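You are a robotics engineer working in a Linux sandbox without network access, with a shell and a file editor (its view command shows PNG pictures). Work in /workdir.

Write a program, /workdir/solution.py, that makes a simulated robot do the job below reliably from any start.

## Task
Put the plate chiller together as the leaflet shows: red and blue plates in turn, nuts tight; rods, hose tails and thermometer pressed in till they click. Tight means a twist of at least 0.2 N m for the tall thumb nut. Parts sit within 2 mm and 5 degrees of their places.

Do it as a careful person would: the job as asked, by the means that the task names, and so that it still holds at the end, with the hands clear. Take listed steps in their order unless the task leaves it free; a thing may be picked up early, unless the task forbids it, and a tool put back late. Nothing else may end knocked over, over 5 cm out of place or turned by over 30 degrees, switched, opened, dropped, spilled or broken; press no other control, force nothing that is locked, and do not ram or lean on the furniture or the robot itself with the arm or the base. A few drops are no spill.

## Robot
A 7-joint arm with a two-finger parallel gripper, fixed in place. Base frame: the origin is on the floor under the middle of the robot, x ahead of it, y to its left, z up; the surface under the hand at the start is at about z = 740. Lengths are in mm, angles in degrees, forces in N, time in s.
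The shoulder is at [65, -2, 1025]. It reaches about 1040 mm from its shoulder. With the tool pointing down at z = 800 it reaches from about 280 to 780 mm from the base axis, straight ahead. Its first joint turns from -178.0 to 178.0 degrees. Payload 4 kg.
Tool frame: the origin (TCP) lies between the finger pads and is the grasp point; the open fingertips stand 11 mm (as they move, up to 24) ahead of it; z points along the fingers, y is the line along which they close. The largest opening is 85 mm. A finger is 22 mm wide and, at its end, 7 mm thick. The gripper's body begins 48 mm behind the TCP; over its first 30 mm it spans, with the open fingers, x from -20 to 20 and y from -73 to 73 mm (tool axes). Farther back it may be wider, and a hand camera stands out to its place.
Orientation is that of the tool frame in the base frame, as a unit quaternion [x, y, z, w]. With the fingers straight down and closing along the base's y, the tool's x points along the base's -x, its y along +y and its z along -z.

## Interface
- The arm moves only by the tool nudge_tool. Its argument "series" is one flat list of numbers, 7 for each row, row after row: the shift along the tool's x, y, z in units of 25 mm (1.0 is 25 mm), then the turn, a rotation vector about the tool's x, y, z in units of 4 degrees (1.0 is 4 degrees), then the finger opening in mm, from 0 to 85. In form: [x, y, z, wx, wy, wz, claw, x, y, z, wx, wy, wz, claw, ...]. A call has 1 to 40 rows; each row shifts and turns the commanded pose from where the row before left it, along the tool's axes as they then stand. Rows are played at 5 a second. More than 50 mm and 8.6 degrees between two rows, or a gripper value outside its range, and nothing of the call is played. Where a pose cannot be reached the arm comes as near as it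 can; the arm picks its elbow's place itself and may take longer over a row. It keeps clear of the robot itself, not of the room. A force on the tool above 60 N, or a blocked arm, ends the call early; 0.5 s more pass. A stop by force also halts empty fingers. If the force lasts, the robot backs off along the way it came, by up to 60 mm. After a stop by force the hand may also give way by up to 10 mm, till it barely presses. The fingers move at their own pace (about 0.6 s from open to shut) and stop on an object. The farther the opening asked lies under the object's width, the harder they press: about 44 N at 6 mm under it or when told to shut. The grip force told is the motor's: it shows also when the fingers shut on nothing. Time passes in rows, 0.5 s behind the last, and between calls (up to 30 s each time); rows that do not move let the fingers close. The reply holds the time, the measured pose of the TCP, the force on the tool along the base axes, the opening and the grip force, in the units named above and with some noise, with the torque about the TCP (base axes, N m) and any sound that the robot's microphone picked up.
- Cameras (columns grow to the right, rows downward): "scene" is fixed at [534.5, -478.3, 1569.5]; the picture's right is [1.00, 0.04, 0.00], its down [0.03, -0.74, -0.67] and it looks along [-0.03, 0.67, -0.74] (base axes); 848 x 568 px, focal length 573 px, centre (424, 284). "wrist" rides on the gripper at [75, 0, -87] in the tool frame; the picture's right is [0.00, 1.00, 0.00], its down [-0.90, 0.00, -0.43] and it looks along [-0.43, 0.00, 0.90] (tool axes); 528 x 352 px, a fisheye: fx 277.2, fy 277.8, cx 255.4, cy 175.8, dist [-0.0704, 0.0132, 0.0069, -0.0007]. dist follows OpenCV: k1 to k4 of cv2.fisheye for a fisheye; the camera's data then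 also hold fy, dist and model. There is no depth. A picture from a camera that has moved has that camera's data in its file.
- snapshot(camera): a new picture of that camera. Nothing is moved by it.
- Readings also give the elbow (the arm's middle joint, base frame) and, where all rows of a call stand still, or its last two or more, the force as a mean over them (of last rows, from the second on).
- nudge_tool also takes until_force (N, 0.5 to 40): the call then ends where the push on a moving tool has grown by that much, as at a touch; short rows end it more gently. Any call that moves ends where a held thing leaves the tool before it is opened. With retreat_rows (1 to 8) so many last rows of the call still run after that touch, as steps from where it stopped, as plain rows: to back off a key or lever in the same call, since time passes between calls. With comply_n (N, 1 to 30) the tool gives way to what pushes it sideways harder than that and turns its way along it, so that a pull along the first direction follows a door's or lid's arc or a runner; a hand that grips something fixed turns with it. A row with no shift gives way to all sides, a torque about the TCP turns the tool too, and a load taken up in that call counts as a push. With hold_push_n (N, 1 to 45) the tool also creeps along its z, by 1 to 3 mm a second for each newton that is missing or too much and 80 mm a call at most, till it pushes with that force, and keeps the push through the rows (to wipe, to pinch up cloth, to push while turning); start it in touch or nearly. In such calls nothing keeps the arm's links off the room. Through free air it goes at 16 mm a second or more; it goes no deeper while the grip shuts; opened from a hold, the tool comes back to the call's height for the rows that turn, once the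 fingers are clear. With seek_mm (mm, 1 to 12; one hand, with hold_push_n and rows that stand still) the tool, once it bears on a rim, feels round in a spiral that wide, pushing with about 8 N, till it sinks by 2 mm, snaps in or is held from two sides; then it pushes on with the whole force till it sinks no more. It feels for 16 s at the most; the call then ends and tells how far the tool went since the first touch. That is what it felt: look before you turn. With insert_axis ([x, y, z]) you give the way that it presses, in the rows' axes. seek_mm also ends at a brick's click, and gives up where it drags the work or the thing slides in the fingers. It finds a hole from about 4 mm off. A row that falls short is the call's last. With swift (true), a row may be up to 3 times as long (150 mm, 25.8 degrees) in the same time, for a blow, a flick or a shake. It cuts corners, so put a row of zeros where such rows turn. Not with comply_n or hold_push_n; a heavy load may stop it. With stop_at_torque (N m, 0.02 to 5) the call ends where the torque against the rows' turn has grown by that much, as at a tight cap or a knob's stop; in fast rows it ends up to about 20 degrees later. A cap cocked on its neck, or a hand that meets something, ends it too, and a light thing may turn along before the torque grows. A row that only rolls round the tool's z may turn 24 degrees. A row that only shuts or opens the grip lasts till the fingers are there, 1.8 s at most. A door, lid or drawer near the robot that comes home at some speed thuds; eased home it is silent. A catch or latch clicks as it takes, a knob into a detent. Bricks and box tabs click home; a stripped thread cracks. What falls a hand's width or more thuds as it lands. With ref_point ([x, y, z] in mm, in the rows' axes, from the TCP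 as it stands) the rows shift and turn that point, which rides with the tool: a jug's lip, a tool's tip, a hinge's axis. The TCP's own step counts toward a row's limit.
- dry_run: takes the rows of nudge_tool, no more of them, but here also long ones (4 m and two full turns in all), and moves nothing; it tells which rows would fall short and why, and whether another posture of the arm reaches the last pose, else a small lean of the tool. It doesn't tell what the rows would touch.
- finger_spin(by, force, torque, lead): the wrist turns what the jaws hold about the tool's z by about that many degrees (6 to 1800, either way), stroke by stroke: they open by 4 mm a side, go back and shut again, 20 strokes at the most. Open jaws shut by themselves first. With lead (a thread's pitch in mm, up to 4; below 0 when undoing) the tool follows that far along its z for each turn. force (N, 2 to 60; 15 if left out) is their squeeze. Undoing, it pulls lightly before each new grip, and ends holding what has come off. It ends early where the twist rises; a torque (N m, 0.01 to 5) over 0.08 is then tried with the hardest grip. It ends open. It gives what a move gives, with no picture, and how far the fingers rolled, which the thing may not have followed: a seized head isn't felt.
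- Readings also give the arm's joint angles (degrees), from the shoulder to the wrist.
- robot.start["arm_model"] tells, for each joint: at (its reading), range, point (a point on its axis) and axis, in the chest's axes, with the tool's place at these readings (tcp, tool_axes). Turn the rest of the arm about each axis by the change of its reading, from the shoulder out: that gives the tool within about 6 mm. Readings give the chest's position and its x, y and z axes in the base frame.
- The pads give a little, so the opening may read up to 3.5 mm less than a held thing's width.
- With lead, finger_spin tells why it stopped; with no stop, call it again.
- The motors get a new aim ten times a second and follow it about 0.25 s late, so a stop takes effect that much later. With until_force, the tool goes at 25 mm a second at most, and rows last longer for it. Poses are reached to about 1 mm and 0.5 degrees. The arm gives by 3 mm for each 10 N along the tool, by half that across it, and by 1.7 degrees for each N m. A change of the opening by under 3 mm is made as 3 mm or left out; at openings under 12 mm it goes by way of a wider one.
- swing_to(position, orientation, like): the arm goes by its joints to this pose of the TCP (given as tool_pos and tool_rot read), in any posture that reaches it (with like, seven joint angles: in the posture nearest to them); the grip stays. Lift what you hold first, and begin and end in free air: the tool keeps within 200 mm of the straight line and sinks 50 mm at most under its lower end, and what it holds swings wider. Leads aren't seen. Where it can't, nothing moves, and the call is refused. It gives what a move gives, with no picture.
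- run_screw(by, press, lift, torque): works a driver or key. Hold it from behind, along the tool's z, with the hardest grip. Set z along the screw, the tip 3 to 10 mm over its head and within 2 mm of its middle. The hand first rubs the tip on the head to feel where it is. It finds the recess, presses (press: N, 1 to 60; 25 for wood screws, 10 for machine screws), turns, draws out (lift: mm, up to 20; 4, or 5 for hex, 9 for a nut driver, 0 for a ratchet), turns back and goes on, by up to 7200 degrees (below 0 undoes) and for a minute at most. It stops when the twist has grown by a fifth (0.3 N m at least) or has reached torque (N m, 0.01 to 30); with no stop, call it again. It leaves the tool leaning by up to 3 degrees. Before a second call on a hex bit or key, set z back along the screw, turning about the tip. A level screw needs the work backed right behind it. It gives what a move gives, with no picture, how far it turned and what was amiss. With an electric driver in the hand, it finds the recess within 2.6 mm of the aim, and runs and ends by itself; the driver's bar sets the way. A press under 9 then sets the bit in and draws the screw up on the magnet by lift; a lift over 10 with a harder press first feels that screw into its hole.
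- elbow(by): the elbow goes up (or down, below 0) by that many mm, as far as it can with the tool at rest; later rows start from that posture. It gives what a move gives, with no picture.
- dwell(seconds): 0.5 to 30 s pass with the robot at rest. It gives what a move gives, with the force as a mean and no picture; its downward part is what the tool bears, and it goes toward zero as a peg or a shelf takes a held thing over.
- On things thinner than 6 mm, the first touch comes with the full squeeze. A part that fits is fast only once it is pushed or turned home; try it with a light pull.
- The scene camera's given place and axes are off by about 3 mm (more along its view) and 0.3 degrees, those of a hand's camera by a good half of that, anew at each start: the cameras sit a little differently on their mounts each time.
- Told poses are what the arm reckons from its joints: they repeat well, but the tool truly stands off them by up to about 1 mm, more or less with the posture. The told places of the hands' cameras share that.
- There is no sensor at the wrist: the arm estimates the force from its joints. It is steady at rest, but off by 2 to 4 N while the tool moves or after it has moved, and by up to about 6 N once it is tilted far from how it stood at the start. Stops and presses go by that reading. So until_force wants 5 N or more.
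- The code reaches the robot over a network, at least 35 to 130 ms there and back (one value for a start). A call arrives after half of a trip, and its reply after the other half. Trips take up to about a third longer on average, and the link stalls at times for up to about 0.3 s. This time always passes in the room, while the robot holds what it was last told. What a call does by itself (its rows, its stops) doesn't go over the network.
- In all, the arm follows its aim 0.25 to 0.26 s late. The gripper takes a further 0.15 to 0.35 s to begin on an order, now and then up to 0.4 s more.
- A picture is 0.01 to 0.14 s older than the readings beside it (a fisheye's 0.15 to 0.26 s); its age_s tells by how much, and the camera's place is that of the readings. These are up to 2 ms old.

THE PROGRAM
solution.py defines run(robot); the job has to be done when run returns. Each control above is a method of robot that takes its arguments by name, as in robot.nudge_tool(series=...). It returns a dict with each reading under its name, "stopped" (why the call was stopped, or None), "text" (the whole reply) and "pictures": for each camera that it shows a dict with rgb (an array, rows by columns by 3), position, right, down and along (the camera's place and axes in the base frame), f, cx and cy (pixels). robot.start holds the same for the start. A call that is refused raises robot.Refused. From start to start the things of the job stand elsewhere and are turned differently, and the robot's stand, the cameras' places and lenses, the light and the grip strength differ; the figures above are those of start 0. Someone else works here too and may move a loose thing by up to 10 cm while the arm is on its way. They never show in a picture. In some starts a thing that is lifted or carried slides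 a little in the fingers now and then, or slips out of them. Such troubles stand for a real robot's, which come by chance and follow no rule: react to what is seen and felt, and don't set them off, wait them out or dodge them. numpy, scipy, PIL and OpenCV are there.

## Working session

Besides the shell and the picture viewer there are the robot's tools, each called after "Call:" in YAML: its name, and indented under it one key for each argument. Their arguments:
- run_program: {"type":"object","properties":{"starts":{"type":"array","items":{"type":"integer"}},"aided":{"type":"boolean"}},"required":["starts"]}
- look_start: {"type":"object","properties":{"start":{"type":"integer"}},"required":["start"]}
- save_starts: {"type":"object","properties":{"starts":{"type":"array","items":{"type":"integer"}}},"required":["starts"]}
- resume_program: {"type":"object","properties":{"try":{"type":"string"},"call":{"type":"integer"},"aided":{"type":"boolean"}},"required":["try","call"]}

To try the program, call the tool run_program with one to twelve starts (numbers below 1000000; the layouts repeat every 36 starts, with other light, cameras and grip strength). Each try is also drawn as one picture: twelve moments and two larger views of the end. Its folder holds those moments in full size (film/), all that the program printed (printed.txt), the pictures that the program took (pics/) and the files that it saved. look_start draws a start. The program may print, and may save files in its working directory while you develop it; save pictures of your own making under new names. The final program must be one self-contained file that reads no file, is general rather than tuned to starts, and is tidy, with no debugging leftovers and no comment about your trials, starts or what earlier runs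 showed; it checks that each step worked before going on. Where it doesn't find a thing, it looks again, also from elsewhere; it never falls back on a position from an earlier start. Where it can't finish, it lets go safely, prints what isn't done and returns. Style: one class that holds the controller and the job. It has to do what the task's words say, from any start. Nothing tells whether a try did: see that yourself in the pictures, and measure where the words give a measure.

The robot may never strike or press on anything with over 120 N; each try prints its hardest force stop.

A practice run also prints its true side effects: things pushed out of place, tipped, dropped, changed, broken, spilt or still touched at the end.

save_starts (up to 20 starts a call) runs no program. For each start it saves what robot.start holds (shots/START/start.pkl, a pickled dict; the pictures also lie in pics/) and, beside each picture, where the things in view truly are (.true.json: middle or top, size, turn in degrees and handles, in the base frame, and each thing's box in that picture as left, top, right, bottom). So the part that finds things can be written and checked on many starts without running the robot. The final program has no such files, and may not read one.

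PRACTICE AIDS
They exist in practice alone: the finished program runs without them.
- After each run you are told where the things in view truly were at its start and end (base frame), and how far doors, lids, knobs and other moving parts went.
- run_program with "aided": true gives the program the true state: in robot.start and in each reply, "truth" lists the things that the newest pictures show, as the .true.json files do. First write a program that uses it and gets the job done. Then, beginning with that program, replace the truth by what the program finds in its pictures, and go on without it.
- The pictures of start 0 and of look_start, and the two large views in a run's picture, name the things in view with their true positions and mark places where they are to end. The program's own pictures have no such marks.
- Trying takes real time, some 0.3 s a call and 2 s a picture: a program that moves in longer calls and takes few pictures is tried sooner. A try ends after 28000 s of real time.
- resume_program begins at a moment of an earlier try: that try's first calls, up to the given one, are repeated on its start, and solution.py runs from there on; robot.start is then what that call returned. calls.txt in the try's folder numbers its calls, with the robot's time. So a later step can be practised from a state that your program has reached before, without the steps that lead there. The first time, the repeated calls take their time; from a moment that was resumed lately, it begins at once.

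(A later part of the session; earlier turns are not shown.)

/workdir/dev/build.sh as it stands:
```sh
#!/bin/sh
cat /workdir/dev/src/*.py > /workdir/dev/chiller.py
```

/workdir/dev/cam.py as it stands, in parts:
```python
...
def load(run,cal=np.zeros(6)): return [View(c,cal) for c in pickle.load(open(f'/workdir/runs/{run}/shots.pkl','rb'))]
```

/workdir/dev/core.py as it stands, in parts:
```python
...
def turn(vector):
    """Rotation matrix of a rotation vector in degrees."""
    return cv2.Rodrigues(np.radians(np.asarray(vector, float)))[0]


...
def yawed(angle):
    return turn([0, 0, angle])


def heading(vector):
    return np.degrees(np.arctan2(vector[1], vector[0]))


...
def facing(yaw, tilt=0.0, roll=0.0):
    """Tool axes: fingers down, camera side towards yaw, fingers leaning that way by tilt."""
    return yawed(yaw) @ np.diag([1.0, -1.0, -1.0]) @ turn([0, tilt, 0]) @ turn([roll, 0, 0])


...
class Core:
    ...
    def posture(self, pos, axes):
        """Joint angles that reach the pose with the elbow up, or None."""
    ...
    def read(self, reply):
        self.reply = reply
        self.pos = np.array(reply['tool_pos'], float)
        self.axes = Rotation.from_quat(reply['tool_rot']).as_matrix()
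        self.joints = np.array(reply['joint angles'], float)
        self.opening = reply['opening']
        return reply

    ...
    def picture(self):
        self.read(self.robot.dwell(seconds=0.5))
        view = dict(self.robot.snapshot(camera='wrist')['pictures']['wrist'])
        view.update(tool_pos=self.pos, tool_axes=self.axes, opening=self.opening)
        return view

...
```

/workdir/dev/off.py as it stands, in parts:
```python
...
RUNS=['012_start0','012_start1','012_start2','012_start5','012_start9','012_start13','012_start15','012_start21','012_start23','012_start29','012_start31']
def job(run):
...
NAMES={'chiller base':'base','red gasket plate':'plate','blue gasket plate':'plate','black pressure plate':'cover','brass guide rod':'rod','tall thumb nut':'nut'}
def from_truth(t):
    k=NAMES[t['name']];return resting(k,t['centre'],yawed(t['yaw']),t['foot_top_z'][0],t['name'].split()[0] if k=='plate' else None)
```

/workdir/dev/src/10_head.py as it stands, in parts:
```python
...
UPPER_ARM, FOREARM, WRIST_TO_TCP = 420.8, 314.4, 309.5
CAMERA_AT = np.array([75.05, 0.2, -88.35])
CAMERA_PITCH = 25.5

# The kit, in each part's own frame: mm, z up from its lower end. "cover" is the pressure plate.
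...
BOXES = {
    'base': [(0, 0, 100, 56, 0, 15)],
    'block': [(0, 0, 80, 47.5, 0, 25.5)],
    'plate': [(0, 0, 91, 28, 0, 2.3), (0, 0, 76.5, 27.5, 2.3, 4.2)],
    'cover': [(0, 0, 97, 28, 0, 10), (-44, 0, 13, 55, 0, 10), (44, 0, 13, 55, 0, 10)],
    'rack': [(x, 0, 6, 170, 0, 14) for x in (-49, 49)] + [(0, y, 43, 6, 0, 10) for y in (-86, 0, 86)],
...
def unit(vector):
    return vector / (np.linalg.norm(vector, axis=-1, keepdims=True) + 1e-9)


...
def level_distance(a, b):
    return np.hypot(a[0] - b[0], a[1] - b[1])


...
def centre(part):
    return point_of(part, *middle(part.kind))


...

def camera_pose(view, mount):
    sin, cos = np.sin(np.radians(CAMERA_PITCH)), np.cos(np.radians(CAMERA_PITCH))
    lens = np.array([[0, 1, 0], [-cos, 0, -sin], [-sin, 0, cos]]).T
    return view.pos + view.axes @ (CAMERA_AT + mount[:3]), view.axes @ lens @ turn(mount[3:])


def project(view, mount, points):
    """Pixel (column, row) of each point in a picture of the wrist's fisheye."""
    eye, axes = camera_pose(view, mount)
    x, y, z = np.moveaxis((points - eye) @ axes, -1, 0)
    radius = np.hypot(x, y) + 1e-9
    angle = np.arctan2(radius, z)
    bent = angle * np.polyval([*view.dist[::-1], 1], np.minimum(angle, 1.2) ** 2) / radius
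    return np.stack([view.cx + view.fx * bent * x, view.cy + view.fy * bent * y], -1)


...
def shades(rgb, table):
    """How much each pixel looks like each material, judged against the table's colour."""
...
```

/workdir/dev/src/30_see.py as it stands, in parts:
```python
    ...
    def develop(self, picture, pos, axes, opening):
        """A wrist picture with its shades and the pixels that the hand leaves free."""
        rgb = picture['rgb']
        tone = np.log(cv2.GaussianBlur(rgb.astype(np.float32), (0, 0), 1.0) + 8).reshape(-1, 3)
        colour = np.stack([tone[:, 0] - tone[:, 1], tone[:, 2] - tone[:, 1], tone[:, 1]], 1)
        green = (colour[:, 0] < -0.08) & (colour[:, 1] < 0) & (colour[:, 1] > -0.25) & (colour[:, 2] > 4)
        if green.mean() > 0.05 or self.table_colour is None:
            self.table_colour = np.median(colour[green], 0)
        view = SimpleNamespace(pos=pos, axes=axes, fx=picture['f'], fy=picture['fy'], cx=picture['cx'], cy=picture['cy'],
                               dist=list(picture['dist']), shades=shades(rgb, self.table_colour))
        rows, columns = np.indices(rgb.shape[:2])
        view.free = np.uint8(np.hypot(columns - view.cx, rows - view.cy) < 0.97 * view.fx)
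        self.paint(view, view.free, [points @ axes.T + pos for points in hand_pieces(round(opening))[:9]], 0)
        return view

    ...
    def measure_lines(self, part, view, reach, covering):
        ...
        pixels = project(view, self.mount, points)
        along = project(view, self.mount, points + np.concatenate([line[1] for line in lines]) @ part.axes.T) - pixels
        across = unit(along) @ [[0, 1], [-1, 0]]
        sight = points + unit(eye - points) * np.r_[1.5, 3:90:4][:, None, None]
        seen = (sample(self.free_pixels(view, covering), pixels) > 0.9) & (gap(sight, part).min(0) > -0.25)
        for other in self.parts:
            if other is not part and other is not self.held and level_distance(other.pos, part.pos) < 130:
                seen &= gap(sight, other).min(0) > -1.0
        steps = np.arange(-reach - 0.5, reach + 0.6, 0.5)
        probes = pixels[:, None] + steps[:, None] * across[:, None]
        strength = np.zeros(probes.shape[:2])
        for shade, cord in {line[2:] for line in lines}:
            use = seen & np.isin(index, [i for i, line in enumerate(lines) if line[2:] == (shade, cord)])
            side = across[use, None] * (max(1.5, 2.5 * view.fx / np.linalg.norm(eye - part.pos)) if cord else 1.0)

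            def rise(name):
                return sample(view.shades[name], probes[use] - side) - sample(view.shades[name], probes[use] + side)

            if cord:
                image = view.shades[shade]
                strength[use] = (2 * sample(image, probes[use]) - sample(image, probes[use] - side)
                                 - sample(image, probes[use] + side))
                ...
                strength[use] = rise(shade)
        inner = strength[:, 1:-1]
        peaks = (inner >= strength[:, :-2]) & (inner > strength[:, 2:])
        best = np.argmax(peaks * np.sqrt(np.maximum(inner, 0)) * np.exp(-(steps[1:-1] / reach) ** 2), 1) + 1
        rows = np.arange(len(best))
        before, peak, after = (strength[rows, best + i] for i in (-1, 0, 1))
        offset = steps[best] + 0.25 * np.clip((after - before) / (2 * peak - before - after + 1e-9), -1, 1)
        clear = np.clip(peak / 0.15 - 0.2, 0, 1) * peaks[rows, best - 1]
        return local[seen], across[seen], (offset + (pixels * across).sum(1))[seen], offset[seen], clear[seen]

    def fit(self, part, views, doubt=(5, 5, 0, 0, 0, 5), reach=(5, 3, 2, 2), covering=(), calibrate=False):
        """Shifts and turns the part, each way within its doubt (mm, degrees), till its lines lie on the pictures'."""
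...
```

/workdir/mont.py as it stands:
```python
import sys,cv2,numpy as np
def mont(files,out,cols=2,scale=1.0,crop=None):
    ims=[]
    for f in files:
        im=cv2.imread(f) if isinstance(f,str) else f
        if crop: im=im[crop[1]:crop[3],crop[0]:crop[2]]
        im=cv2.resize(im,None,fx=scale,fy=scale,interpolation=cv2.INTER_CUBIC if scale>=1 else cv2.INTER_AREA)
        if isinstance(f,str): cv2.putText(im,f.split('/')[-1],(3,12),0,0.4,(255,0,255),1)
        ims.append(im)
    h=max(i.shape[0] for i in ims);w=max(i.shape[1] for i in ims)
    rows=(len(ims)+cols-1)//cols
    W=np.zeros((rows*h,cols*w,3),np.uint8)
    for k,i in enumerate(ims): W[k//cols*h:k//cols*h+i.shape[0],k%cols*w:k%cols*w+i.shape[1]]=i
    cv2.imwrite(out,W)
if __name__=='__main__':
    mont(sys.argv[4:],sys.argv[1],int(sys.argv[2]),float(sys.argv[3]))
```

View /workdir/v/a.png

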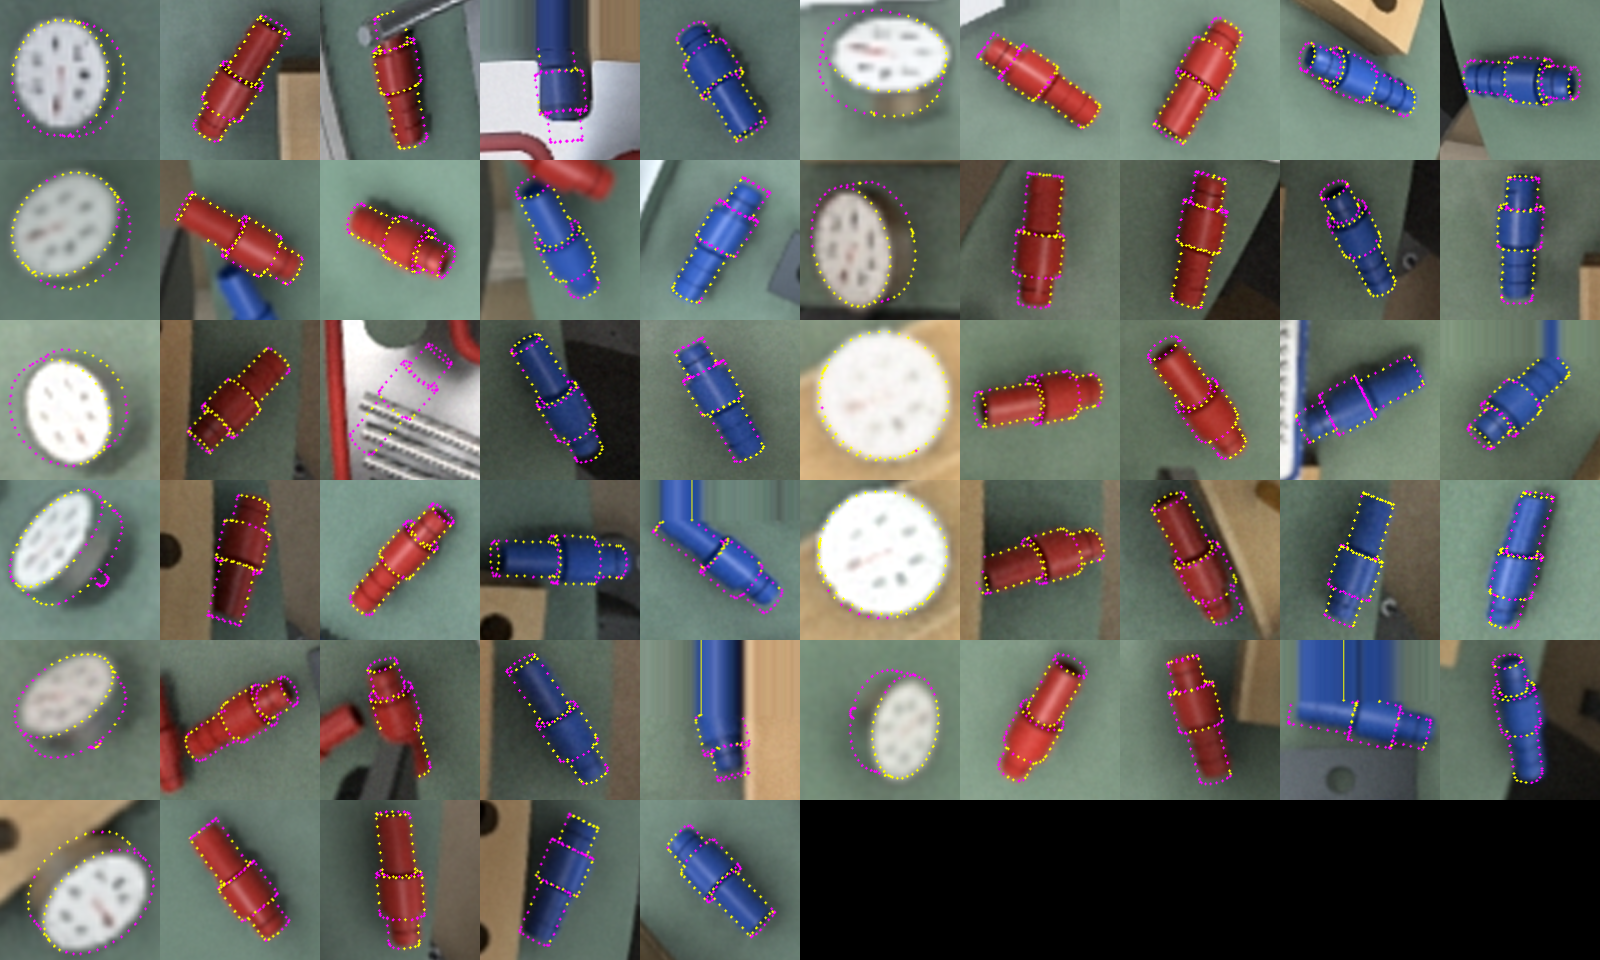

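```bash
cd /workdir; cat runs/013_start0/log.txt | cut -c1-110 | head -14; grep -h "^red\|^blue" runs/013_start*/log.txt | awk '{print $4,$5}' | tr '\n' ';'; echo; for r in 006 008 009; do echo "--- $r"; cat runs/${r}_start0/solution.py | cut -c1-220 | head -48; done; cat dev/ctl.py | cut -c1-200 | head -50
```

```text
brass  24.1 -0.1 8.0 8.0 off [ 1.  0. -0.] 0 put -0.1
brass  46.4 -0.2 8.0 8.0 off [ 0. -0. -1.] 0 put -0.1
red ga 79.2 0.4 55.6 55.6 off [ 0.  0. -0.] 0 put 3.7
red ga 111.0 -0.1 55.6 56.0 off [ 1. -0.  9.] 0 put 9.3
red ga 142.5 -0.8 55.6 55.6 off [ 1. -1. -1.] 0 put 0.5
red ga 174.8 0.4 55.6 55.6 off [1. 0. 2.] 0 put 4.7
blue g 208.6 -0.3 56.0 56.0 off [ 0.  0. -0.] 0 put 0.1
blue g 235.2 0.1 55.6 56.0 off [-1. -0.  9.] 0 put 9.4
blue g 264.6 -0.8 55.6 55.6 off [-0. -0.  0.] 0 put 0.3
black  299.0 -0.1 56.0 56.0 off [-0. -0.  1.] 0 put 0.4
tall t 333.6 -0.4 25.2 25.2 off [ 0.  0. -1.] 0 put 0.3
tall t 358.4 -0.3 25.2 25.2 off [-0.  0. -0.] 0 put 0.3
tall t 384.2 -0.4 25.5 25.5 off [ 0.  1. -0.] 0 put -0.1
0.4 55.6;-0.1 55.6;-0.8 55.6;0.4 55.6;-0.3 56.0;0.1 55.6;-0.8 55.6;-0.4 55.6;0.2 55.6;0.1 55.6;0.1 55.6;18.6 0.0;0.0 55.5;0.9 55.5;-0.1 55.5;0.4 55.5;18.5 0.0;-0.1 56.0;-0.6 55.6;2.0 55.6;-0.5 55.6;-0.7 56.0;-0.5 56.0;0.1 55.7;-0.4 55.7;-0.7 55.7;0.7 56.0;0.1 55.7;0.1 55.7;1.5 55.7;-0.8 55.7;1.3 55.9;0.0 55.7;-0.4 55.7;0.4 55.7;
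--- 006
import sys; sys.path.insert(0,'/workdir/dev')
from base import *
def run(robot):
    j=J(robot)
    j.hop([420,130,900],down(20))
    for i in range(10): j.rows([[0.2/25,0,0,0,0,0,85]])
    for i in range(3): j.rows([[0,0,0,0,0,0,85]])
    def L(t,d,y,tl=0,g=None):
        p,R=j.lookpose(t,d,y,tl); j.hop(p,R,g=g); j.snap(wait=0)
    B=np.array([504,304,750]);U=np.array([.682,-.731,0]);V=np.array([.731,.682,0])
    for o,d,y in [(0*U,330,43),(80*U,240,43),(-80*U,240,43),(-60*V,240,43),(0*U,240,133),(-60*U,330,133),(60*U,300,-47),(-60*U,240,-47),(-50*V,330,-110)]: L(B+o,d,y)
    for t,d,y,tl in [([400,160,750],330,30,0),([400,160,750],330,120,0),([400,160,750],330,-60,0),([339,243,750],190,34,0),([490,80,770],230,46,0),([339,243,750],200,124,-35),([490,80,770],260,-44,-40),([504,304,790],250
    j.save()
    for g in (85,70,56,40,26,18,8,0):
        if g==85: j.hop([400,70,790],down(100),g=g)
        else: j.go([400,70,790],down(100),g,still=4)
        j.go([400,70,740],down(100),step=2,until_force=6)
        o=j.take(robot.dwell(seconds=0.6));print('TOUCH',g,j.p,o['ft_force'],o['opening'])
    j.rows([[0,0,0,0,0,0,0]]);j.rows([[0,0,2/25,0,0,0,0]]);j.rows([[0,0,2/25,0,0,0,0]]);j.rows([[0,0,0,0,0,0,0]]);j.rows([[0,0,0,0,0,0,0]]);j.rows([[0,0,-2/25,0,0,0,0]]);j.rows([[0,0,-2/25,0,0,0,0]]);j.rows([[0,0,-2/25,0
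    j.go([400,70,900],g=85)
--- 008
import sys; sys.path.insert(0,'/workdir/dev')
from ctl import *
def run(robot):
    robot.start=dict(robot.dwell(seconds=0.5))
    j=C(robot,66)
    for i,(x,y,yaw,t) in enumerate([(260,475,-51,0),(723,-4,-46,0),(327,529,-51,0),(786,56,-46,10)],4):
        R=down(yaw,t);z=754+t*.1
        j.hop(np.array([x,y,z+30])-R[:,2]*tip(55),R,g=68)
        j.go(dz=-30,step=10); j.grip(0)
        R=down(BY,t)
        j.go(dz=20,step=5); j.hop(B(0,0,830)-R[:,2]*tip(55),R)
        j.go(B(0,0,z+4.2*i)-R[:,2]*tip(55),step=3,until_force=6)
        j.grip(66);j.go(dz=80,step=20)
    j.hop(P(0,0,810),down(PY),g=72);j.snap()
    j.go(P(0,0,742+tip(56)),step=10);j.grip(0);j.go(dz=20,step=5,still=3);j.snap()
    j.hop(B(0,0,830+tip(56)),down(BY),zs=890);j.snap()
    j.go(B(0,0,785+tip(56)),step=2,until_force=12);j.snap()
    j.grip(70);j.go(dz=80,step=20);j.snap()
    j.hop([461,-15,820],down(0),g=45);j.snap()
    j.go([461,-15,754+tip(26)],step=10);j.grip(0);j.go(dz=20,step=5);j.snap()
    j.hop(B(44,-42,828+14+tip(26)),down(30));j.snap()
    j.go(dz=-20,step=1.5,until_force=6);j.snap()
    for k in range(3):
        j.spin(by=720,force=15,torque=0.3,lead=1.25);j.snap()
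--- 009
import sys; sys.path.insert(0,'/workdir/dev')
from ctl import *
def run(robot):
    robot.start=dict(robot.dwell(seconds=0.5))
    j=C(robot,66)
    for i,(x,y,yaw,t) in enumerate([(260,475,-51,0),(723,-4,-46,0),(327,529,-51,0),(786,56,-46,10)],4):
        R=down(yaw,t);z=750+t*.1
        j.hop(np.array([x,y,z])-R[:,2]*tip(55),R,g=68,zs=870)
        j.grip(0)
        R=down(BY,t)
        j.hop(B(0,0,822)-R[:,2]*tip(55),R,zs=865)
        j.go(B(0,0,z+4.2*i)-R[:,2]*tip(55),step=5,until_force=6)
        j.grip(66)
    j.hop(P(0,0,742+tip(56)),down(PY),g=72,zs=865)
    j.grip(0)
    j.hop(B(0,0,830+tip(56)),down(BY),zs=865)
    j.go(B(0,0,785+tip(56)),step=4,until_force=12);j.snap()
    j.grip(70)
    j.hop([461,-15,754+tip(26)],down(0),g=45,zs=870)
    j.grip(0)
    j.hop(B(44,-42,828+14+tip(26)),down(30),zs=875)
    j.roll(-150)
    j.go(dz=-35,step=3,until_force=6);j.snap()
    for k in range(2):
        j.roll(140,hold_push_n=5,stop_at_torque=0.3);j.roll(140,hold_push_n=5,stop_at_torque=0.3)
        j.grip(34);j.roll(-280);j.grip(20)
    j.snap()
from base import *
def tip(w): return 24.3-57.15+np.sqrt(57.15**2-(w/2-5.5)**2)
def fr(o,yaw):
    R=Rot.from_euler('z',yaw,degrees=True).as_matrix();return lambda x,y,z:np.array([o[0],o[1],0.])+R@np.array([x,y,z],float)
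class C(J):
    def __init__(s,robot,g=85):
        super().__init__(robot); s.sync(); s.g=g
    def sync(s): s.cp=s.p.copy(); s.cR=s.R.copy()
    def show(s,tag):
        o=s.o;x=s.extra(o)
        print(tag,s.p,'e',np.round(s.p-s.cp,1),np.round(np.degrees(Rot.from_matrix(s.cR.T@s.R).as_rotvec()),1),o['clock'],'F',o['ft_force'],o['moment'],'g',o['opening'],o['gripper_force'],[l[:230] for
    def go(s,p=None,R=None,g=None,step=40,still=0,dz=None,**kw):
        if g is not None: s.g=g
        if R is None: R=s.cR
        if p is None: p=s.cp+[0,0,dz or 0]
        p=np.array(p,float)
        w=Rot.from_matrix(s.cR.T@R).as_rotvec()
        n=int(max(1,np.ceil(np.linalg.norm(p-s.cp)/step),np.ceil(np.degrees(np.linalg.norm(w))/8)))
        rows=[];Rc=s.cR
        for i in range(n):
            rows+=list(Rc.T@(p-s.cp)/n/25)+list(np.degrees(w)/n/4)+[s.g]
            Rc=Rc@Rot.from_rotvec(w/n).as_matrix()
        rows+=[0,0,0,0,0,0,s.g]*still
        o=s.take(s.r.nudge_tool(series=[float(x) for x in rows],**kw))
        if o['stopped']:
            d=p-s.cp;L=np.linalg.norm(d)
            s.cp=s.cp+d*((s.p-s.cp)@d)/L**2 if L>0 else s.p.copy()
        else: s.cp=p;s.cR=R
        s.show('go')
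        if 'hold_push_n' in kw or 'comply_n' in kw: s.cp=s.p.copy()
        return o
    def swing(s,p,R):
        p=np.array(p,float);q=s.k.ik(p,R)
        s.take(s.r.swing_to(position=[float(x) for x in p],orientation=[float(x) for x in Rot.from_matrix(R).as_quat()],like=[float(x) for x in q]))
        s.cp=p;s.cR=R;s.show('swing')
    def hop(s,p,R,zs=900,g=None):
        p=np.array(p,float)
        if s.cp[2]<zs: s.go([s.cp[0],s.cp[1],zs],step=20)
        s.swing([p[0],p[1],max(zs,p[2])],R)
        s.go(p,R,g,step=25,still=1)
    def grip(s,g): return s.go(g=g,still=1)
    def spin(s,**kw):
        o=s.take(s.r.finger_spin(**kw));s.show('spin');s.sync();s.g=o['opening'];return o
    def snap(s,cam='wrist',wait=0):
        if wait: s.take(s.r.dwell(seconds=wait))
        c=s.r.snapshot(camera=cam)['pictures'][cam]
        c=dict(c,tp=s.p,tR=s.R,g=s.o['opening'],q=s.o['joint angles']);s.shots.append(c);s.save();print('snap',len(s.shots)-1);return c
B=fr(fr([504,304],-47)(-.05,-.38,0),-47.29);BY=-47.29
P=fr(fr([339,243],-56)(.3,.2,0),-56.28);PY=-56.28
K=fr(fr([490,80],-44)(-.4,-.2,0),-43.55);KY=-43.55
```

```bash
cd /workdir; head -16 runs/006_start0/printed.txt | cut -c1-130; echo; grep -h "spin" runs/008_start0/printed.txt | cut -c1-420; tail -16 runs/009_start0/printed.txt | cut -c1-230; cat runs/010_start0/solution.py | cut -c1-200; grep -n "seek" runs/007_start0/solution.py | cut -c1-200; grep -h "snap'\|seek\|felt" runs/007_start0/printed.txt | cut -c1-400 | head
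```

```text
swing [420. 130. 900.] err [-0.1 -0.3  0. ] [ 0.04 -0.23 -0.04] None 6.4 [ 20.  21.   0. 111.  -0.  48.   0.] [19.5, 20.7, -0.1, 1
go [420. 130. 900.] err [-0.2 -0.1  0.2] [-0.17  0.32 -0.04] None 7.6 F [-1.3, -0.4, -0.7] g 85.0 0.1 ['mean force: [-1.44, -0.37,
rows [420.5 130.8 900.3] [0.985, 0.174, 0.003, 0.001] None 8.5 F [-1.6, -1.1, -0.7] [0.23, -0.13, -0.12] g 85.0 0.0 []
rows [420.4 130.3 900.4] [0.985, 0.174, 0.003, 0.001] None 9.3 F [-2.5, -1.4, -0.9] [0.26, -0.37, -0.02] g 85.0 0.1 []
rows [420.4 130.3 900.3] [0.985, 0.174, 0.003, 0.001] None 10.2 F [-2.5, -1.4, -1.0] [0.26, -0.39, -0.04] g 85.0 0.0 []
rows [420.4 130.3 900.3] [0.985, 0.174, 0.003, 0.001] None 11.0 F [-2.5, -1.4, -0.9] [0.26, -0.39, -0.03] g 85.0 0.0 []
rows [421.4 130.4 900.3] [0.985, 0.174, 0.003, 0.001] None 11.9 F [-2.0, -0.9, -0.2] [0.11, -0.29, 0.04] g 85.0 0.1 []
rows [421.3 130.4 900.3] [0.985, 0.174, 0.003, 0.001] None 12.7 F [-1.9, -0.8, -0.1] [0.1, -0.28, 0.04] g 85.0 0.0 []
rows [421.3 130.4 900.3] [0.985, 0.174, 0.003, 0.001] None 13.5 F [-2.0, -0.9, -0.2] [0.12, -0.3, 0.03] g 85.0 0.2 []
rows [421.4 130.4 900.3] [0.985, 0.174, 0.003, 0.001] None 14.3 F [-2.0, -0.8, -0.2] [0.11, -0.3, 0.04] g 85.0 0.0 []
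rows [422.2 131.5 900.4] [0.985, 0.174, 0.003, 0.001] None 15.2 F [-1.4, -0.1, 0.2] [0.03, -0.17, 0.08] g 85.0 0.0 []
rows [422.2 131.4 900.4] [0.985, 0.174, 0.003, 0.001] None 16.0 F [-1.5, -0.1, 0.2] [0.03, -0.18, 0.08] g 85.0 0.0 []
rows [422.2 131.4 900.5] [0.985, 0.174, 0.003, 0.001] None 16.8 F [-1.4, -0.1, 0.3] [0.04, -0.19, 0.08] g 85.0 0.0 ['mean force: [
rows [422.2 131.3 900.4] [0.985, 0.174, 0.003, 0.001] None 17.7 F [-1.5, -0.1, 0.3] [0.03, -0.18, 0.08] g 85.0 0.0 ['mean force: [
rows [422.2 131.4 900.4] [0.985, 0.174, 0.003, 0.001] None 18.5 F [-1.4, -0.1, 0.3] [0.04, -0.17, 0.08] g 85.0 0.0 ['mean force: [
swing [552.9 349.6 961. ] err [ 0.27  0.17 -0.39] [ 0.15 -0.06  0.18] None 21.8 [35. 44.  0. 56. -0. 80.  8.] [35.0, 44.6, -0.2, 5

spin [502.1 242.9 856.9] e [-0.6 -0.1  7. ] [   0.3   -0.3 -179.8] 365.7 F [-0.4, -0.2, 0.3] [0.26, -0.06, -0.11] g 58.1 0.0 ['fingers rolled: 720.0', 'strokes: 5']
spin [503.8 241.9 863.2] e [ 1.7 -1.   6.3] [  -0.6    0.2 -159.8] 410.6 F [-1.3, -1.7, 0.4] [0.3, -0.17, -0.01] g 0.0 34.7 ['fingers rolled: 380.0', 'strokes: 3', 'stopped: the grip shut on nothing']
spin [504.1 242.  863.4] e [0.3 0.1 0.2] [0. 0. 0.] 412.9 F [-1.3, -1.6, 0.4] [0.29, -0.16, -0.01] g 0.0 35.0 ['fingers rolled: 0.0', 'strokes: 0', 'stopped: the jaws are shut, and hold nothing']
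swing [501.9 243.5 875.1] e [-0.8  0.5  0.1] [-0.1  0.2 -0. ] 273.6 F [-2.0, -0.1, -0.3] [0.1, -0.24, -0.1] g 25.2 44.0 []
go [502.3 243.4 866. ] e [-0.4  0.4  0.2] [-0.1  0.2  0.1] 274.6 F [-2.0, -1.0, 0.4] [0.15, -0.23, -0.06] g 25.2 43.6 []
roll-150 j7=109.9 [501.6 243.5 865.8] e [-1.1  0.5 -0. ] [-0.1 -0.1  0.1] 278.1 F [-0.4, 2.1, -1.1] [-0.18, -0.13, -0.12] g 25.2 44.1 []
go [502.6 242.8 843.1] e [-0.1 -0.2  0. ] [ 0.  -0.1  0.2] 280.8 F [-2.1, -0.2, 0.2] [0.04, -0.36, 0.0] g 24.8 43.9 ["stopped in row 10: the force on the tool changed by as much as was asked; the commanded pose now lies on the row
snap 1
roll140 j7=-9.9 [502.5 243.  842.6] e [0. 0. 0.] [-0.1  0.1  0.1] 285.3 F [-0.1, -1.9, 4.4] [0.06, 0.01, -0.1] g 24.8 43.6 []
roll140 j7=-122.9 [502.3 243.  841.9] e [0. 0. 0.] [0.1 0.2 0.2] 289.6 F [-0.5, -3.6, 4.8] [0.09, -0.27, -0.05] g 24.8 44.4 []
go [503.3 242.  842. ] e [ 1.  -1.   0.1] [ 0.1  0.2 -0.2] 292.4 F [-1.5, 0.0, 1.2] [0.13, -0.11, -0.05] g 33.9 0.1 []
roll-280 j7=102.7 [502.9 243.  840.4] e [ 0.6  0.  -1.5] [-0.1 -0.1 -0.2] 297.2 F [-2.8, -0.2, -0.2] [0.08, -0.46, -0.01] g 33.9 0.1 []
go [503.1 242.7 840. ] e [ 0.8 -0.3 -1.9] [-0.2 -0.1  0. ] 299.1 F [-2.8, -0.8, 0.0] [0.21, -0.45, -0.05] g 25.2 25.2 []
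roll140 j7=-21.0 [502.8 242.8 838.8] e [0. 0. 0.] [0.1 0.1 0. ] 303.5 F [-2.9, -1.7, 5.6] [0.05, -0.07, -0.06] g 24.8 23.6 []
roll140 j7=-134.0 [502.5 242.7 838.3] e [0. 0. 0.] [ 0.2 -0.  -0. ] 307.8 F [-4.2, -1.2, 2.2] [0.21, -0.35, -0.02] g 24.8 23.5 []
go [502.5 242.7 836.5] e [ 0.   0.  -1.8] [ 0.2 -0.  -0. ] 309.2 F [-2.6, -0.7, -0.4] [0.18, -0.24, -0.01] g 33.9 0.0 []
roll-280 j7=103.4 [502.5 242.7 836. ] e [ 0.   0.  -2.3] [ 0.2  0.1 -0.2] 314.2 F [0.0, 1.2, 1.0] [-0.12, 0.02, -0.07] g 33.9 0.0 []
go [502.6 242.7 836.9] e [ 0.1  0.  -1.4] [-0.   0.1 -0.1] 316.3 F [-0.4, 1.0, 0.5] [0.01, -0.05, -0.08] g 25.5 26.7 []
snap 2
import sys; sys.path.insert(0,'/workdir/dev')
from ctl import *
def run(robot):
    robot.start=dict(robot.dwell(seconds=0.5))
    j=C(robot,20)
    print(j.o['joint angles'],j.p)
    for k in range(7):
        room=j.o['joint angles'][6]+150
        o=j.roll(min(room,288),hold_push_n=4,stop_at_torque=0.25,per=24)
        j.take(robot.dwell(seconds=0.5)); j.show('dwell')
        if o['stopped']: break
        j.grip(34);j.roll(-288);j.grip(0)
    for k in range(8):
        j.roll(4,per=4);j.take(robot.dwell(seconds=0.5)); j.show('dwell')
        if abs(j.o['moment'][2])>0.6: break
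    j.grip(34);j.take(robot.dwell(seconds=0.5)); j.show('dwell')
    j.go(dz=40)
    j.snap()
14:            j.go(still=10,hold_push_n=30,seek_mm=5)
go [446.8 365.6 808.8] e [0.1 0.1 4.8] [ 0.1  0.  -0.2] 21.2 F [-3.2, -1.0, 7.8] [-0.18, -0.09, -0.05] g 8.0 43.5 ['heard: snap']
go [560.8 242.1 779.5] e [0. 0. 0.] [-0.1  0.3  0.8] 57.2 F [-0.5, 0.3, 0.3] [-0.12, -0.16, 0.03] g 8.0 43.7 ['the tool went since the first touch: [-2.2, 0.0, -40.4]', 'heard: snap', 'stopped in row 11: it sank and bears again, or is held from two sides; the commanded pose is now the measured one']
```

```bash
cd /workdir; grep -n "outer\|inner\|'cal'\|def cam\|def look" -A1 runs/012_start0/solution.py | cut -c1-200; cat > /tmp/a.py <<'E'
import sys; sys.path.insert(0,'/workdir/dev')
import pickle
from core import *
V,st=pickle.load(open('/workdir/runs/012_start0/shots.pkl','rb'))
print({k:v for k,v in V[8].items() if k not in('rgb','truth','tool_axes')})
from types import SimpleNamespace
j=Core(SimpleNamespace(start=st));print(j.joint_point[:2],j.joint_axis.round(2).tolist(), st['arm_model']['point'][:2])
R=yawed(20)@turn([25,0,0])@facing(70);p=np.array([500,200,800.]);print(j.posture(p,R))
S=np.array([*j.column[:2],1025]);w=p-309.5*R[:,2]-S;d=np.linalg.norm(w);L1,L2=420.8,314.4
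el=180-np.degrees(np.arccos((L1**2+L2**2-d*d)/2/L1/L2));le=np.degrees(np.arccos(w[2]/d)-np.arccos((L1**2+d*d-L2**2)/2/L1/d))
print(heading(w),le,el,Rotation.from_matrix((yawed(heading(w))@turn([0,le+el,0])).T@R).as_euler('ZYZ',degrees=True))
for s in range(36):
    st=pickle.load(open(f'/workdir/shots/{s}/start.pkl','rb'));print(np.round(st['tool_pos']).astype(int).tolist(),np.round(st['joint angles']).astype(int).tolist(),end='; ') if s%3==0 or abs(st['joint angles'][2])>40 else 0
E
python3 /tmp/a.py; grep -h "elbow(" runs/*/solution.py | head -3; tail -30 runs/010_start0/printed.txt | cut -c1-200 | grep -v "^go" | head -24
```

```text
13:    def look(cam,R,tag):
14-        p=np.array(cam,float)-R@CAMERA_AT
--
20:    for a in A: look(j.column+yawed(a)@[630,0,1180],facing(a,28),'outer')
21:    for a in Bz: look(j.column+yawed(a)@[400,0,1150],facing(a,18),'inner')
22-    def az(p): return heading(np.array(p)-j.column)
--
29:        pic('cal')
30-    def near(name,p,v):
{'position': array([ 394.5,  291.9, 1018.5]), 'right': array([ 0.6569, -0.7539,  0.003 ]), 'down': array([-0.6817, -0.5923,  0.4296]), 'along': array([-0.3221, -0.2842, -0.9031]), 'f': 277.2, 'cx': 255.4, 'cy': 175.8, 'fy': 277.8, 'dist': array([-0.0704,  0.0132,  0.0069, -0.0007]), 'model': 'fisheye', 'age_s': 0.247, 'tool_pos': array([339. , 242.8, 929.9]), 'opening': 85.0, 'tag': 'cal'}
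[[ 5.9900e+01  1.0000e-01  8.9640e+02]
 [ 6.4900e+01 -1.9000e+00  1.0248e+03]] [[0.0, 0.0, 1.0], [-0.93, 0.37, 0.0], [-0.11, -0.29, -0.95], [-0.93, 0.37, 0.0], [-0.35, -0.9, 0.26], [-0.93, 0.37, 0.0], [0.0, 0.0, 1.0]] [[60.0, 0.0, -128.4], [65.0, -2.0, 0.0]]
[  8.86535559  44.34818793   0.          96.93369552 -33.33882108
  49.00280486 105.59771308]
9.022748583395282 44.369321444164896 96.9126472599972 [33.38047099 48.94403897 74.51894625]
[218, 405, 1032] [68, 18, 0, 87, 0, 75, 112]; [269, 373, 1032] [60, 17, -1, 88, 0, 74, 119]; [121, 443, 1036] [81, 20, -1, 84, 0, 76, 98]; [438, 141, 1032] [-21, 24, -61, 91, 22, 77, 138]; [460, -12, 1095] [126, -42, 78, 85, 42, 101, 138]; [458, -45, 1028] [121, -48, 80, 96, 47, 94, 138]; [482, -251, 1040] [-10, 28, 35, 75, -16, 82, -136]; [460, -9, 1062] [126, -44, 80, 91, 44, 96, 136]; [240, 392, 1047] [65, 17, 0, 86, 0, 77, 115]; [454, 9, 1107] [-48, 29, -81, 81, 29, 93, 150]; [207, 449, 1032] [72, 23, 1, 80, 0, 77, 109]; [435, 290, 1057] [33, 23, -8, 75, 3, 82, 140]; [440, 133, 1079] [-24, 24, -65, 84, 22, 85, 139]; [114, 418, 1049] [81, 16, -2, 87, 1, 77, 97]; [450, 134, 1022] [-17, 24, -52, 91, 19, 74, 142]; [474, 69, 1101] [-35, 33, -80, 78, 32, 95, 140]; [543, 11, 1001] [-28, 35, -52, 80, 28, 78, 156]; [491, -21, 1065] [130, -47, 82, 84, 47, 100, 139]; [416, -71, 1086] [-137, -40, -74, 90, -38, 100, -121]; roll-288 j7=138.5 [503.1 242.6 826.7] e [ 0.4 -0.2 -1.6] [ 0.  -0.1 -0.1] 383.0 F [-1.6, 0.2, 0.6] [0.09, -0.2, -0.03] g 34.3 0.1 []
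roll288 j7=-108.3 [502.5 242.9 825.3] e [0. 0. 0.] [ 0.2  0.  -0. ] 392.5 F [-3.5, -0.2, 4.8] [-0.01, -0.25, -0.06] g 24.5 43.3 []
dwell [502.5 242.9 825.3] e [0. 0. 0.] [ 0.2  0.  -0. ] 393.6 F [-3.5, -0.1, 4.8] [-0.02, -0.24, -0.06] g 24.5 43.7 []
roll-288 j7=139.2 [503.1 242.3 823.7] e [ 0.6 -0.6 -1.6] [-0.1 -0.1 -0.3] 400.6 F [-3.2, 0.8, 0.6] [0.04, -0.36, -0.2] g 34.3 0.2 []
roll288 j7=-3.9 [502.6 243.  822.8] e [0. 0. 0.] [0. 0. 0.] 411.7 F [-1.1, -1.5, 1.2] [0.17, -0.25, -0.15] g 24.5 43.7 ['stopped in row 7: the torque grew by the amount asked; the commanded pose is no
dwell [502.6 243.  822.8] e [0. 0. 0.] [-0.2  0.  -0.1] 412.9 F [-1.3, -1.3, 0.7] [0.15, -0.24, -0.13] g 24.5 44.1 []
roll4 j7=-7.0 [502.6 243.  822.8] e [0. 0. 0.] [-0.1 -0.1 -0.3] 413.7 F [-2.7, -0.2, 0.9] [0.09, -0.42, 0.12] g 24.5 43.8 []
dwell [502.6 243.  822.8] e [0. 0. 0.] [-0.1 -0.1 -0.3] 414.8 F [-2.9, -0.5, 0.9] [0.1, -0.44, 0.12] g 24.5 43.4 []
roll4 j7=-10.3 [502.6 243.  822.8] e [0. 0. 0.] [-0.1 -0.  -0.3] 415.6 F [-1.8, 0.1, 0.6] [-0.02, -0.32, 0.11] g 24.5 43.6 []
dwell [502.6 243.  822.8] e [0. 0. 0.] [-0.1 -0.  -0.3] 416.8 F [-2.1, 0.0, 0.7] [-0.02, -0.3, 0.11] g 24.5 43.5 []
roll4 j7=-13.6 [502.6 243.  822.8] e [0. 0. 0.] [-0.1 -0.  -0.4] 417.7 F [-2.2, -0.7, 0.1] [0.22, -0.29, 0.08] g 24.5 44.2 []
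dwell [502.6 243.  822.8] e [0. 0. 0.] [-0.1 -0.  -0.4] 418.8 F [-2.3, -0.6, 0.1] [0.21, -0.31, 0.05] g 24.5 44.0 []
roll4 j7=-16.7 [502.6 243.  822.8] e [0. 0. 0.] [-0.1 -0.  -0.7] 419.6 F [-1.5, -2.0, -0.5] [0.32, -0.29, 0.12] g 24.5 44.0 []
dwell [502.6 243.  822.8] e [0. 0. 0.] [-0.1 -0.  -0.7] 420.8 F [-1.6, -1.8, -0.5] [0.32, -0.3, 0.1] g 24.5 43.8 []
roll4 j7=-19.9 [502.6 243.  822.7] e [ 0.   0.  -0.1] [-0.1 -0.  -0.7] 421.6 F [-1.4, 0.3, 0.2] [0.14, -0.09, 0.23] g 24.5 43.8 []
dwell [502.6 243.  822.7] e [ 0.   0.  -0.1] [-0.1 -0.  -0.7] 422.8 F [-1.2, 0.0, 0.2] [0.13, -0.09, 0.22] g 24.5 43.6 []
roll4 j7=-23.1 [502.6 243.  822.7] e [ 0.   0.  -0.1] [ 0.   0.  -0.8] 423.6 F [-0.8, -0.5, 0.7] [0.1, -0.15, 0.3] g 24.5 43.2 []
dwell [502.6 243.  822.7] e [ 0.   0.  -0.1] [ 0.   0.  -0.8] 424.8 F [-1.1, -0.4, 0.6] [0.07, -0.14, 0.27] g 24.5 43.7 []
roll4 j7=-26.1 [502.6 243.  822.7] e [ 0.   0.  -0.1] [ 0.   0.  -1.1] 425.6 F [-2.8, 0.2, 2.1] [-0.03, -0.49, 0.5] g 24.8 43.8 []
dwell [502.6 243.  822.7] e [ 0.   0.  -0.1] [ 0.   0.  -1.1] 426.7 F [-2.7, 0.3, 2.1] [-0.03, -0.47, 0.51] g 24.8 44.1 []
roll4 j7=-29.4 [502.6 243.  822.6] e [ 0.   0.  -0.2] [ 0.  0. -1.] 427.6 F [-1.9, -1.2, 0.3] [0.29, -0.29, 0.48] g 25.2 43.9 []
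dwell [502.6 243.  822.6] e [ 0.   0.  -0.2] [ 0.1  0.  -1. ] 428.7 F [-1.9, -1.1, 0.2] [0.31, -0.3, 0.44] g 25.2 43.9 []
dwell [502.6 243.  822.6] e [ 0.   0.  -0.2] [0.1 0.  0. ] 431.7 F [-1.9, -0.7, 0.1] [0.17, -0.27, -0.11] g 33.9 0.0 []
snap 0
```

```bash
cd /workdir/dev; python3 - <<'E'
p='src/10_head.py';s=open(p).read()
a=s.index("def camera_pose");b=s.index("def project")
s=s[:a]+'''def camera_pose(view, mount):
    """The camera's place and axes: as told, put right by how it really sits on its mount."""
    return view.eye + view.lens @ mount[:3], view.lens @ turn(mount[3:])


'''+s[b:]
s=s.replace("""CAMERA_AT = np.array([75.05, 0.2, -88.35])
CAMERA_PITCH = 25.5
""","""CAMERA_AT = np.array([75.0, 0.0, -88.0])
""")
open(p,'w').write(s)
p='src/30_see.py';s=open(p).read()
s=s.replace("""        view = SimpleNamespace(pos=pos, axes=axes, fx=picture['f'], fy=picture['fy'], cx=picture['cx'], cy=picture['cy'],
                               dist=list(picture['dist']), shades=shades(rgb, self.table_colour))""","""        view = SimpleNamespace(eye=np.array(picture['position']), fx=picture['f'], fy=picture['fy'], cx=picture['cx'],
                               cy=picture['cy'], dist=list(picture['dist']), shades=shades(rgb, self.table_colour),
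                               lens=np.array([picture['right'], picture['down'], picture['along']]).T)""")
# scale with distance
s=s.replace("""        steps = np.arange(-reach - 0.5, reach + 0.6, 0.5)
        probes = pixels[:, None] + steps[:, None] * across[:, None]""","""        steps = np.arange(-reach - 0.5, reach + 0.6, 0.5)
        zoom = max(1.0, 190 / np.linalg.norm(eye - centre(part)))
        probes = pixels[:, None] + zoom * steps[:, None] * across[:, None]""")
s=s.replace("""            side = across[use, None] * (max(1.5, 2.5 * view.fx / np.linalg.norm(eye - part.pos)) if cord else 1.0)""","""            side = across[use, None] * (max(1.5, 2.5 * view.fx / np.linalg.norm(eye - part.pos)) if cord else 1.0)""")
s=s.replace("""        return local[seen], across[seen], (offset + (pixels * across).sum(1))[seen], offset[seen], clear[seen]""","""        return local[seen], across[seen] / zoom, (offset + (pixels * across).sum(1) / zoom)[seen], offset[seen], clear[seen]""")
open(p,'w').write(s)
E
./build.sh; rm /tmp/stock_*
cat > /tmp/a.py <<'E'
import sys; sys.path.insert(0,'/workdir/dev')
from off import *
for run in RUNS:
    j,W,st=job(run)
    j.parts=[from_truth(t) for t in st['truth']]
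    cov=[p for p in j.parts if p.kind=='cover'][0]
    cal=[w for w in W if w.tag=='cal']
    m=j.fit(cov,cal,reach=(8,6,4,3,2,2),calibrate=True)
    E={}
    for w in W[10:]:
        if w.tag[:3]!='pre' or not w.truth: continue
        k=NAMES[w.tag[4:]];t=min([t for t in w.truth if t['name']==w.tag[4:]],key=lambda t:level_distance(t['centre'],w.eye-w.lens@[0,-68,0]*0-unit((w.lens@[0,-1,0])*[1,1,0])*75))
        p=from_truth(t);q=from_truth(t);j.parts=[];j.fit(p,[w],(3,3,3 if k in('plate','cover') else 0,0,0,3*(k in BOXES)))
        E.setdefault(k,[]).append(np.r_[p.pos-q.pos,p.match*10])
    print(run,'%.2f'%m,j.mount.round(2).tolist(),{k:np.mean(v,0).round(1).tolist() for k,v in E.items()})
E
python3 /tmp/a.py
```

```text
012_start0 0.74 [-0.78, 0.9, 2.94, 0.09, -0.03, 0.0] {'plate': [-1.2, -0.4, 1.2, 7.5], 'cover': [-0.5, -0.3, -0.3, 7.2], 'rod': [-0.5, 0.1, 0.0, 4.4], 'nut': [-1.4, -0.1, 0.0, 5.6]}
012_start1 0.75 [-1.89, 0.83, -2.38, -0.02, 0.09, 0.07] {'plate': [-0.1, -0.4, 1.2, 7.4], 'cover': [0.0, -0.8, -0.0, 7.3], 'rod': [-0.4, 0.7, 0.0, 5.4], 'nut': [-0.3, -0.3, 0.0, 5.4]}
012_start2 0.72 [1.5, 1.74, -0.69, -0.14, -0.08, -0.06] {'plate': [0.7, -0.0, 1.6, 7.0], 'cover': [0.6, -0.1, -0.2, 7.4], 'rod': [0.7, 0.0, 0.0, 4.5], 'nut': [0.6, -0.0, 0.0, 5.7]}
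012_start5 0.73 [0.27, 1.01, -0.16, -0.07, 0.16, 0.07] {'plate': [0.1, 0.9, 1.3, 7.3], 'cover': [0.0, 1.3, -0.2, 7.1], 'rod': [0.6, -0.1, 0.0, 4.5], 'nut': [0.2, 0.9, 0.0, 5.3]}
012_start9 0.69 [0.04, -0.33, -1.81, 0.15, 0.03, 0.01] {'plate': [0.1, 0.7, 1.6, 7.2]}
012_start13 0.68 [0.24, 0.13, 1.16, -0.14, 0.07, 0.03] {'plate': [-0.6, 0.6, 2.0, 7.0], 'cover': [-1.0, 0.8, 0.1, 6.4], 'rod': [-0.4, 0.2, 0.0, 4.5], 'nut': [-1.0, 0.9, 0.0, 5.2]}
012_start15 0.69 [0.58, 2.11, -2.33, -0.03, 0.14, 0.05] {'plate': [0.2, 0.9, 1.8, 7.3], 'rod': [0.1, 0.5, 0.0, 3.6], 'nut': [0.3, 1.0, 0.0, 6.0]}
012_start21 0.70 [1.72, 1.65, -0.43, 0.06, 0.11, 0.02] {'plate': [-0.2, -0.1, 1.7, 7.1], 'cover': [0.0, 0.3, 0.1, 6.9], 'rod': [-0.7, 0.2, 0.0, 4.8], 'nut': [-0.2, -0.4, 0.0, 5.5]}
012_start23 0.64 [-0.82, 0.02, -0.36, -0.13, 0.14, 0.08] {'plate': [-0.6, -0.4, 2.2, 6.4], 'cover': [-0.8, 0.0, 0.3, 6.8], 'rod': [0.1, 0.5, 0.0, 4.0], 'nut': [-0.5, -0.8, 0.0, 5.5]}
012_start29 0.63 [1.53, 0.8, -0.13, -0.11, 0.05, 0.0] {'plate': [0.3, -0.2, 2.1, 6.4], 'cover': [0.7, -0.9, 0.2, 6.3], 'rod': [0.5, 0.1, 0.0, 4.0], 'nut': [0.4, -0.4, 0.0, 5.1]}
012_start31 0.73 [1.05, 1.25, 1.74, -0.14, 0.1, 0.03] {'plate': [-0.5, 0.6, 1.9, 7.2], 'cover': [-0.1, 1.2, -0.1, 7.2], 'rod': [-0.1, 0.3, 0.0, 3.9], 'nut': [-0.3, 0.2, 0.0, 5.3]}
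```

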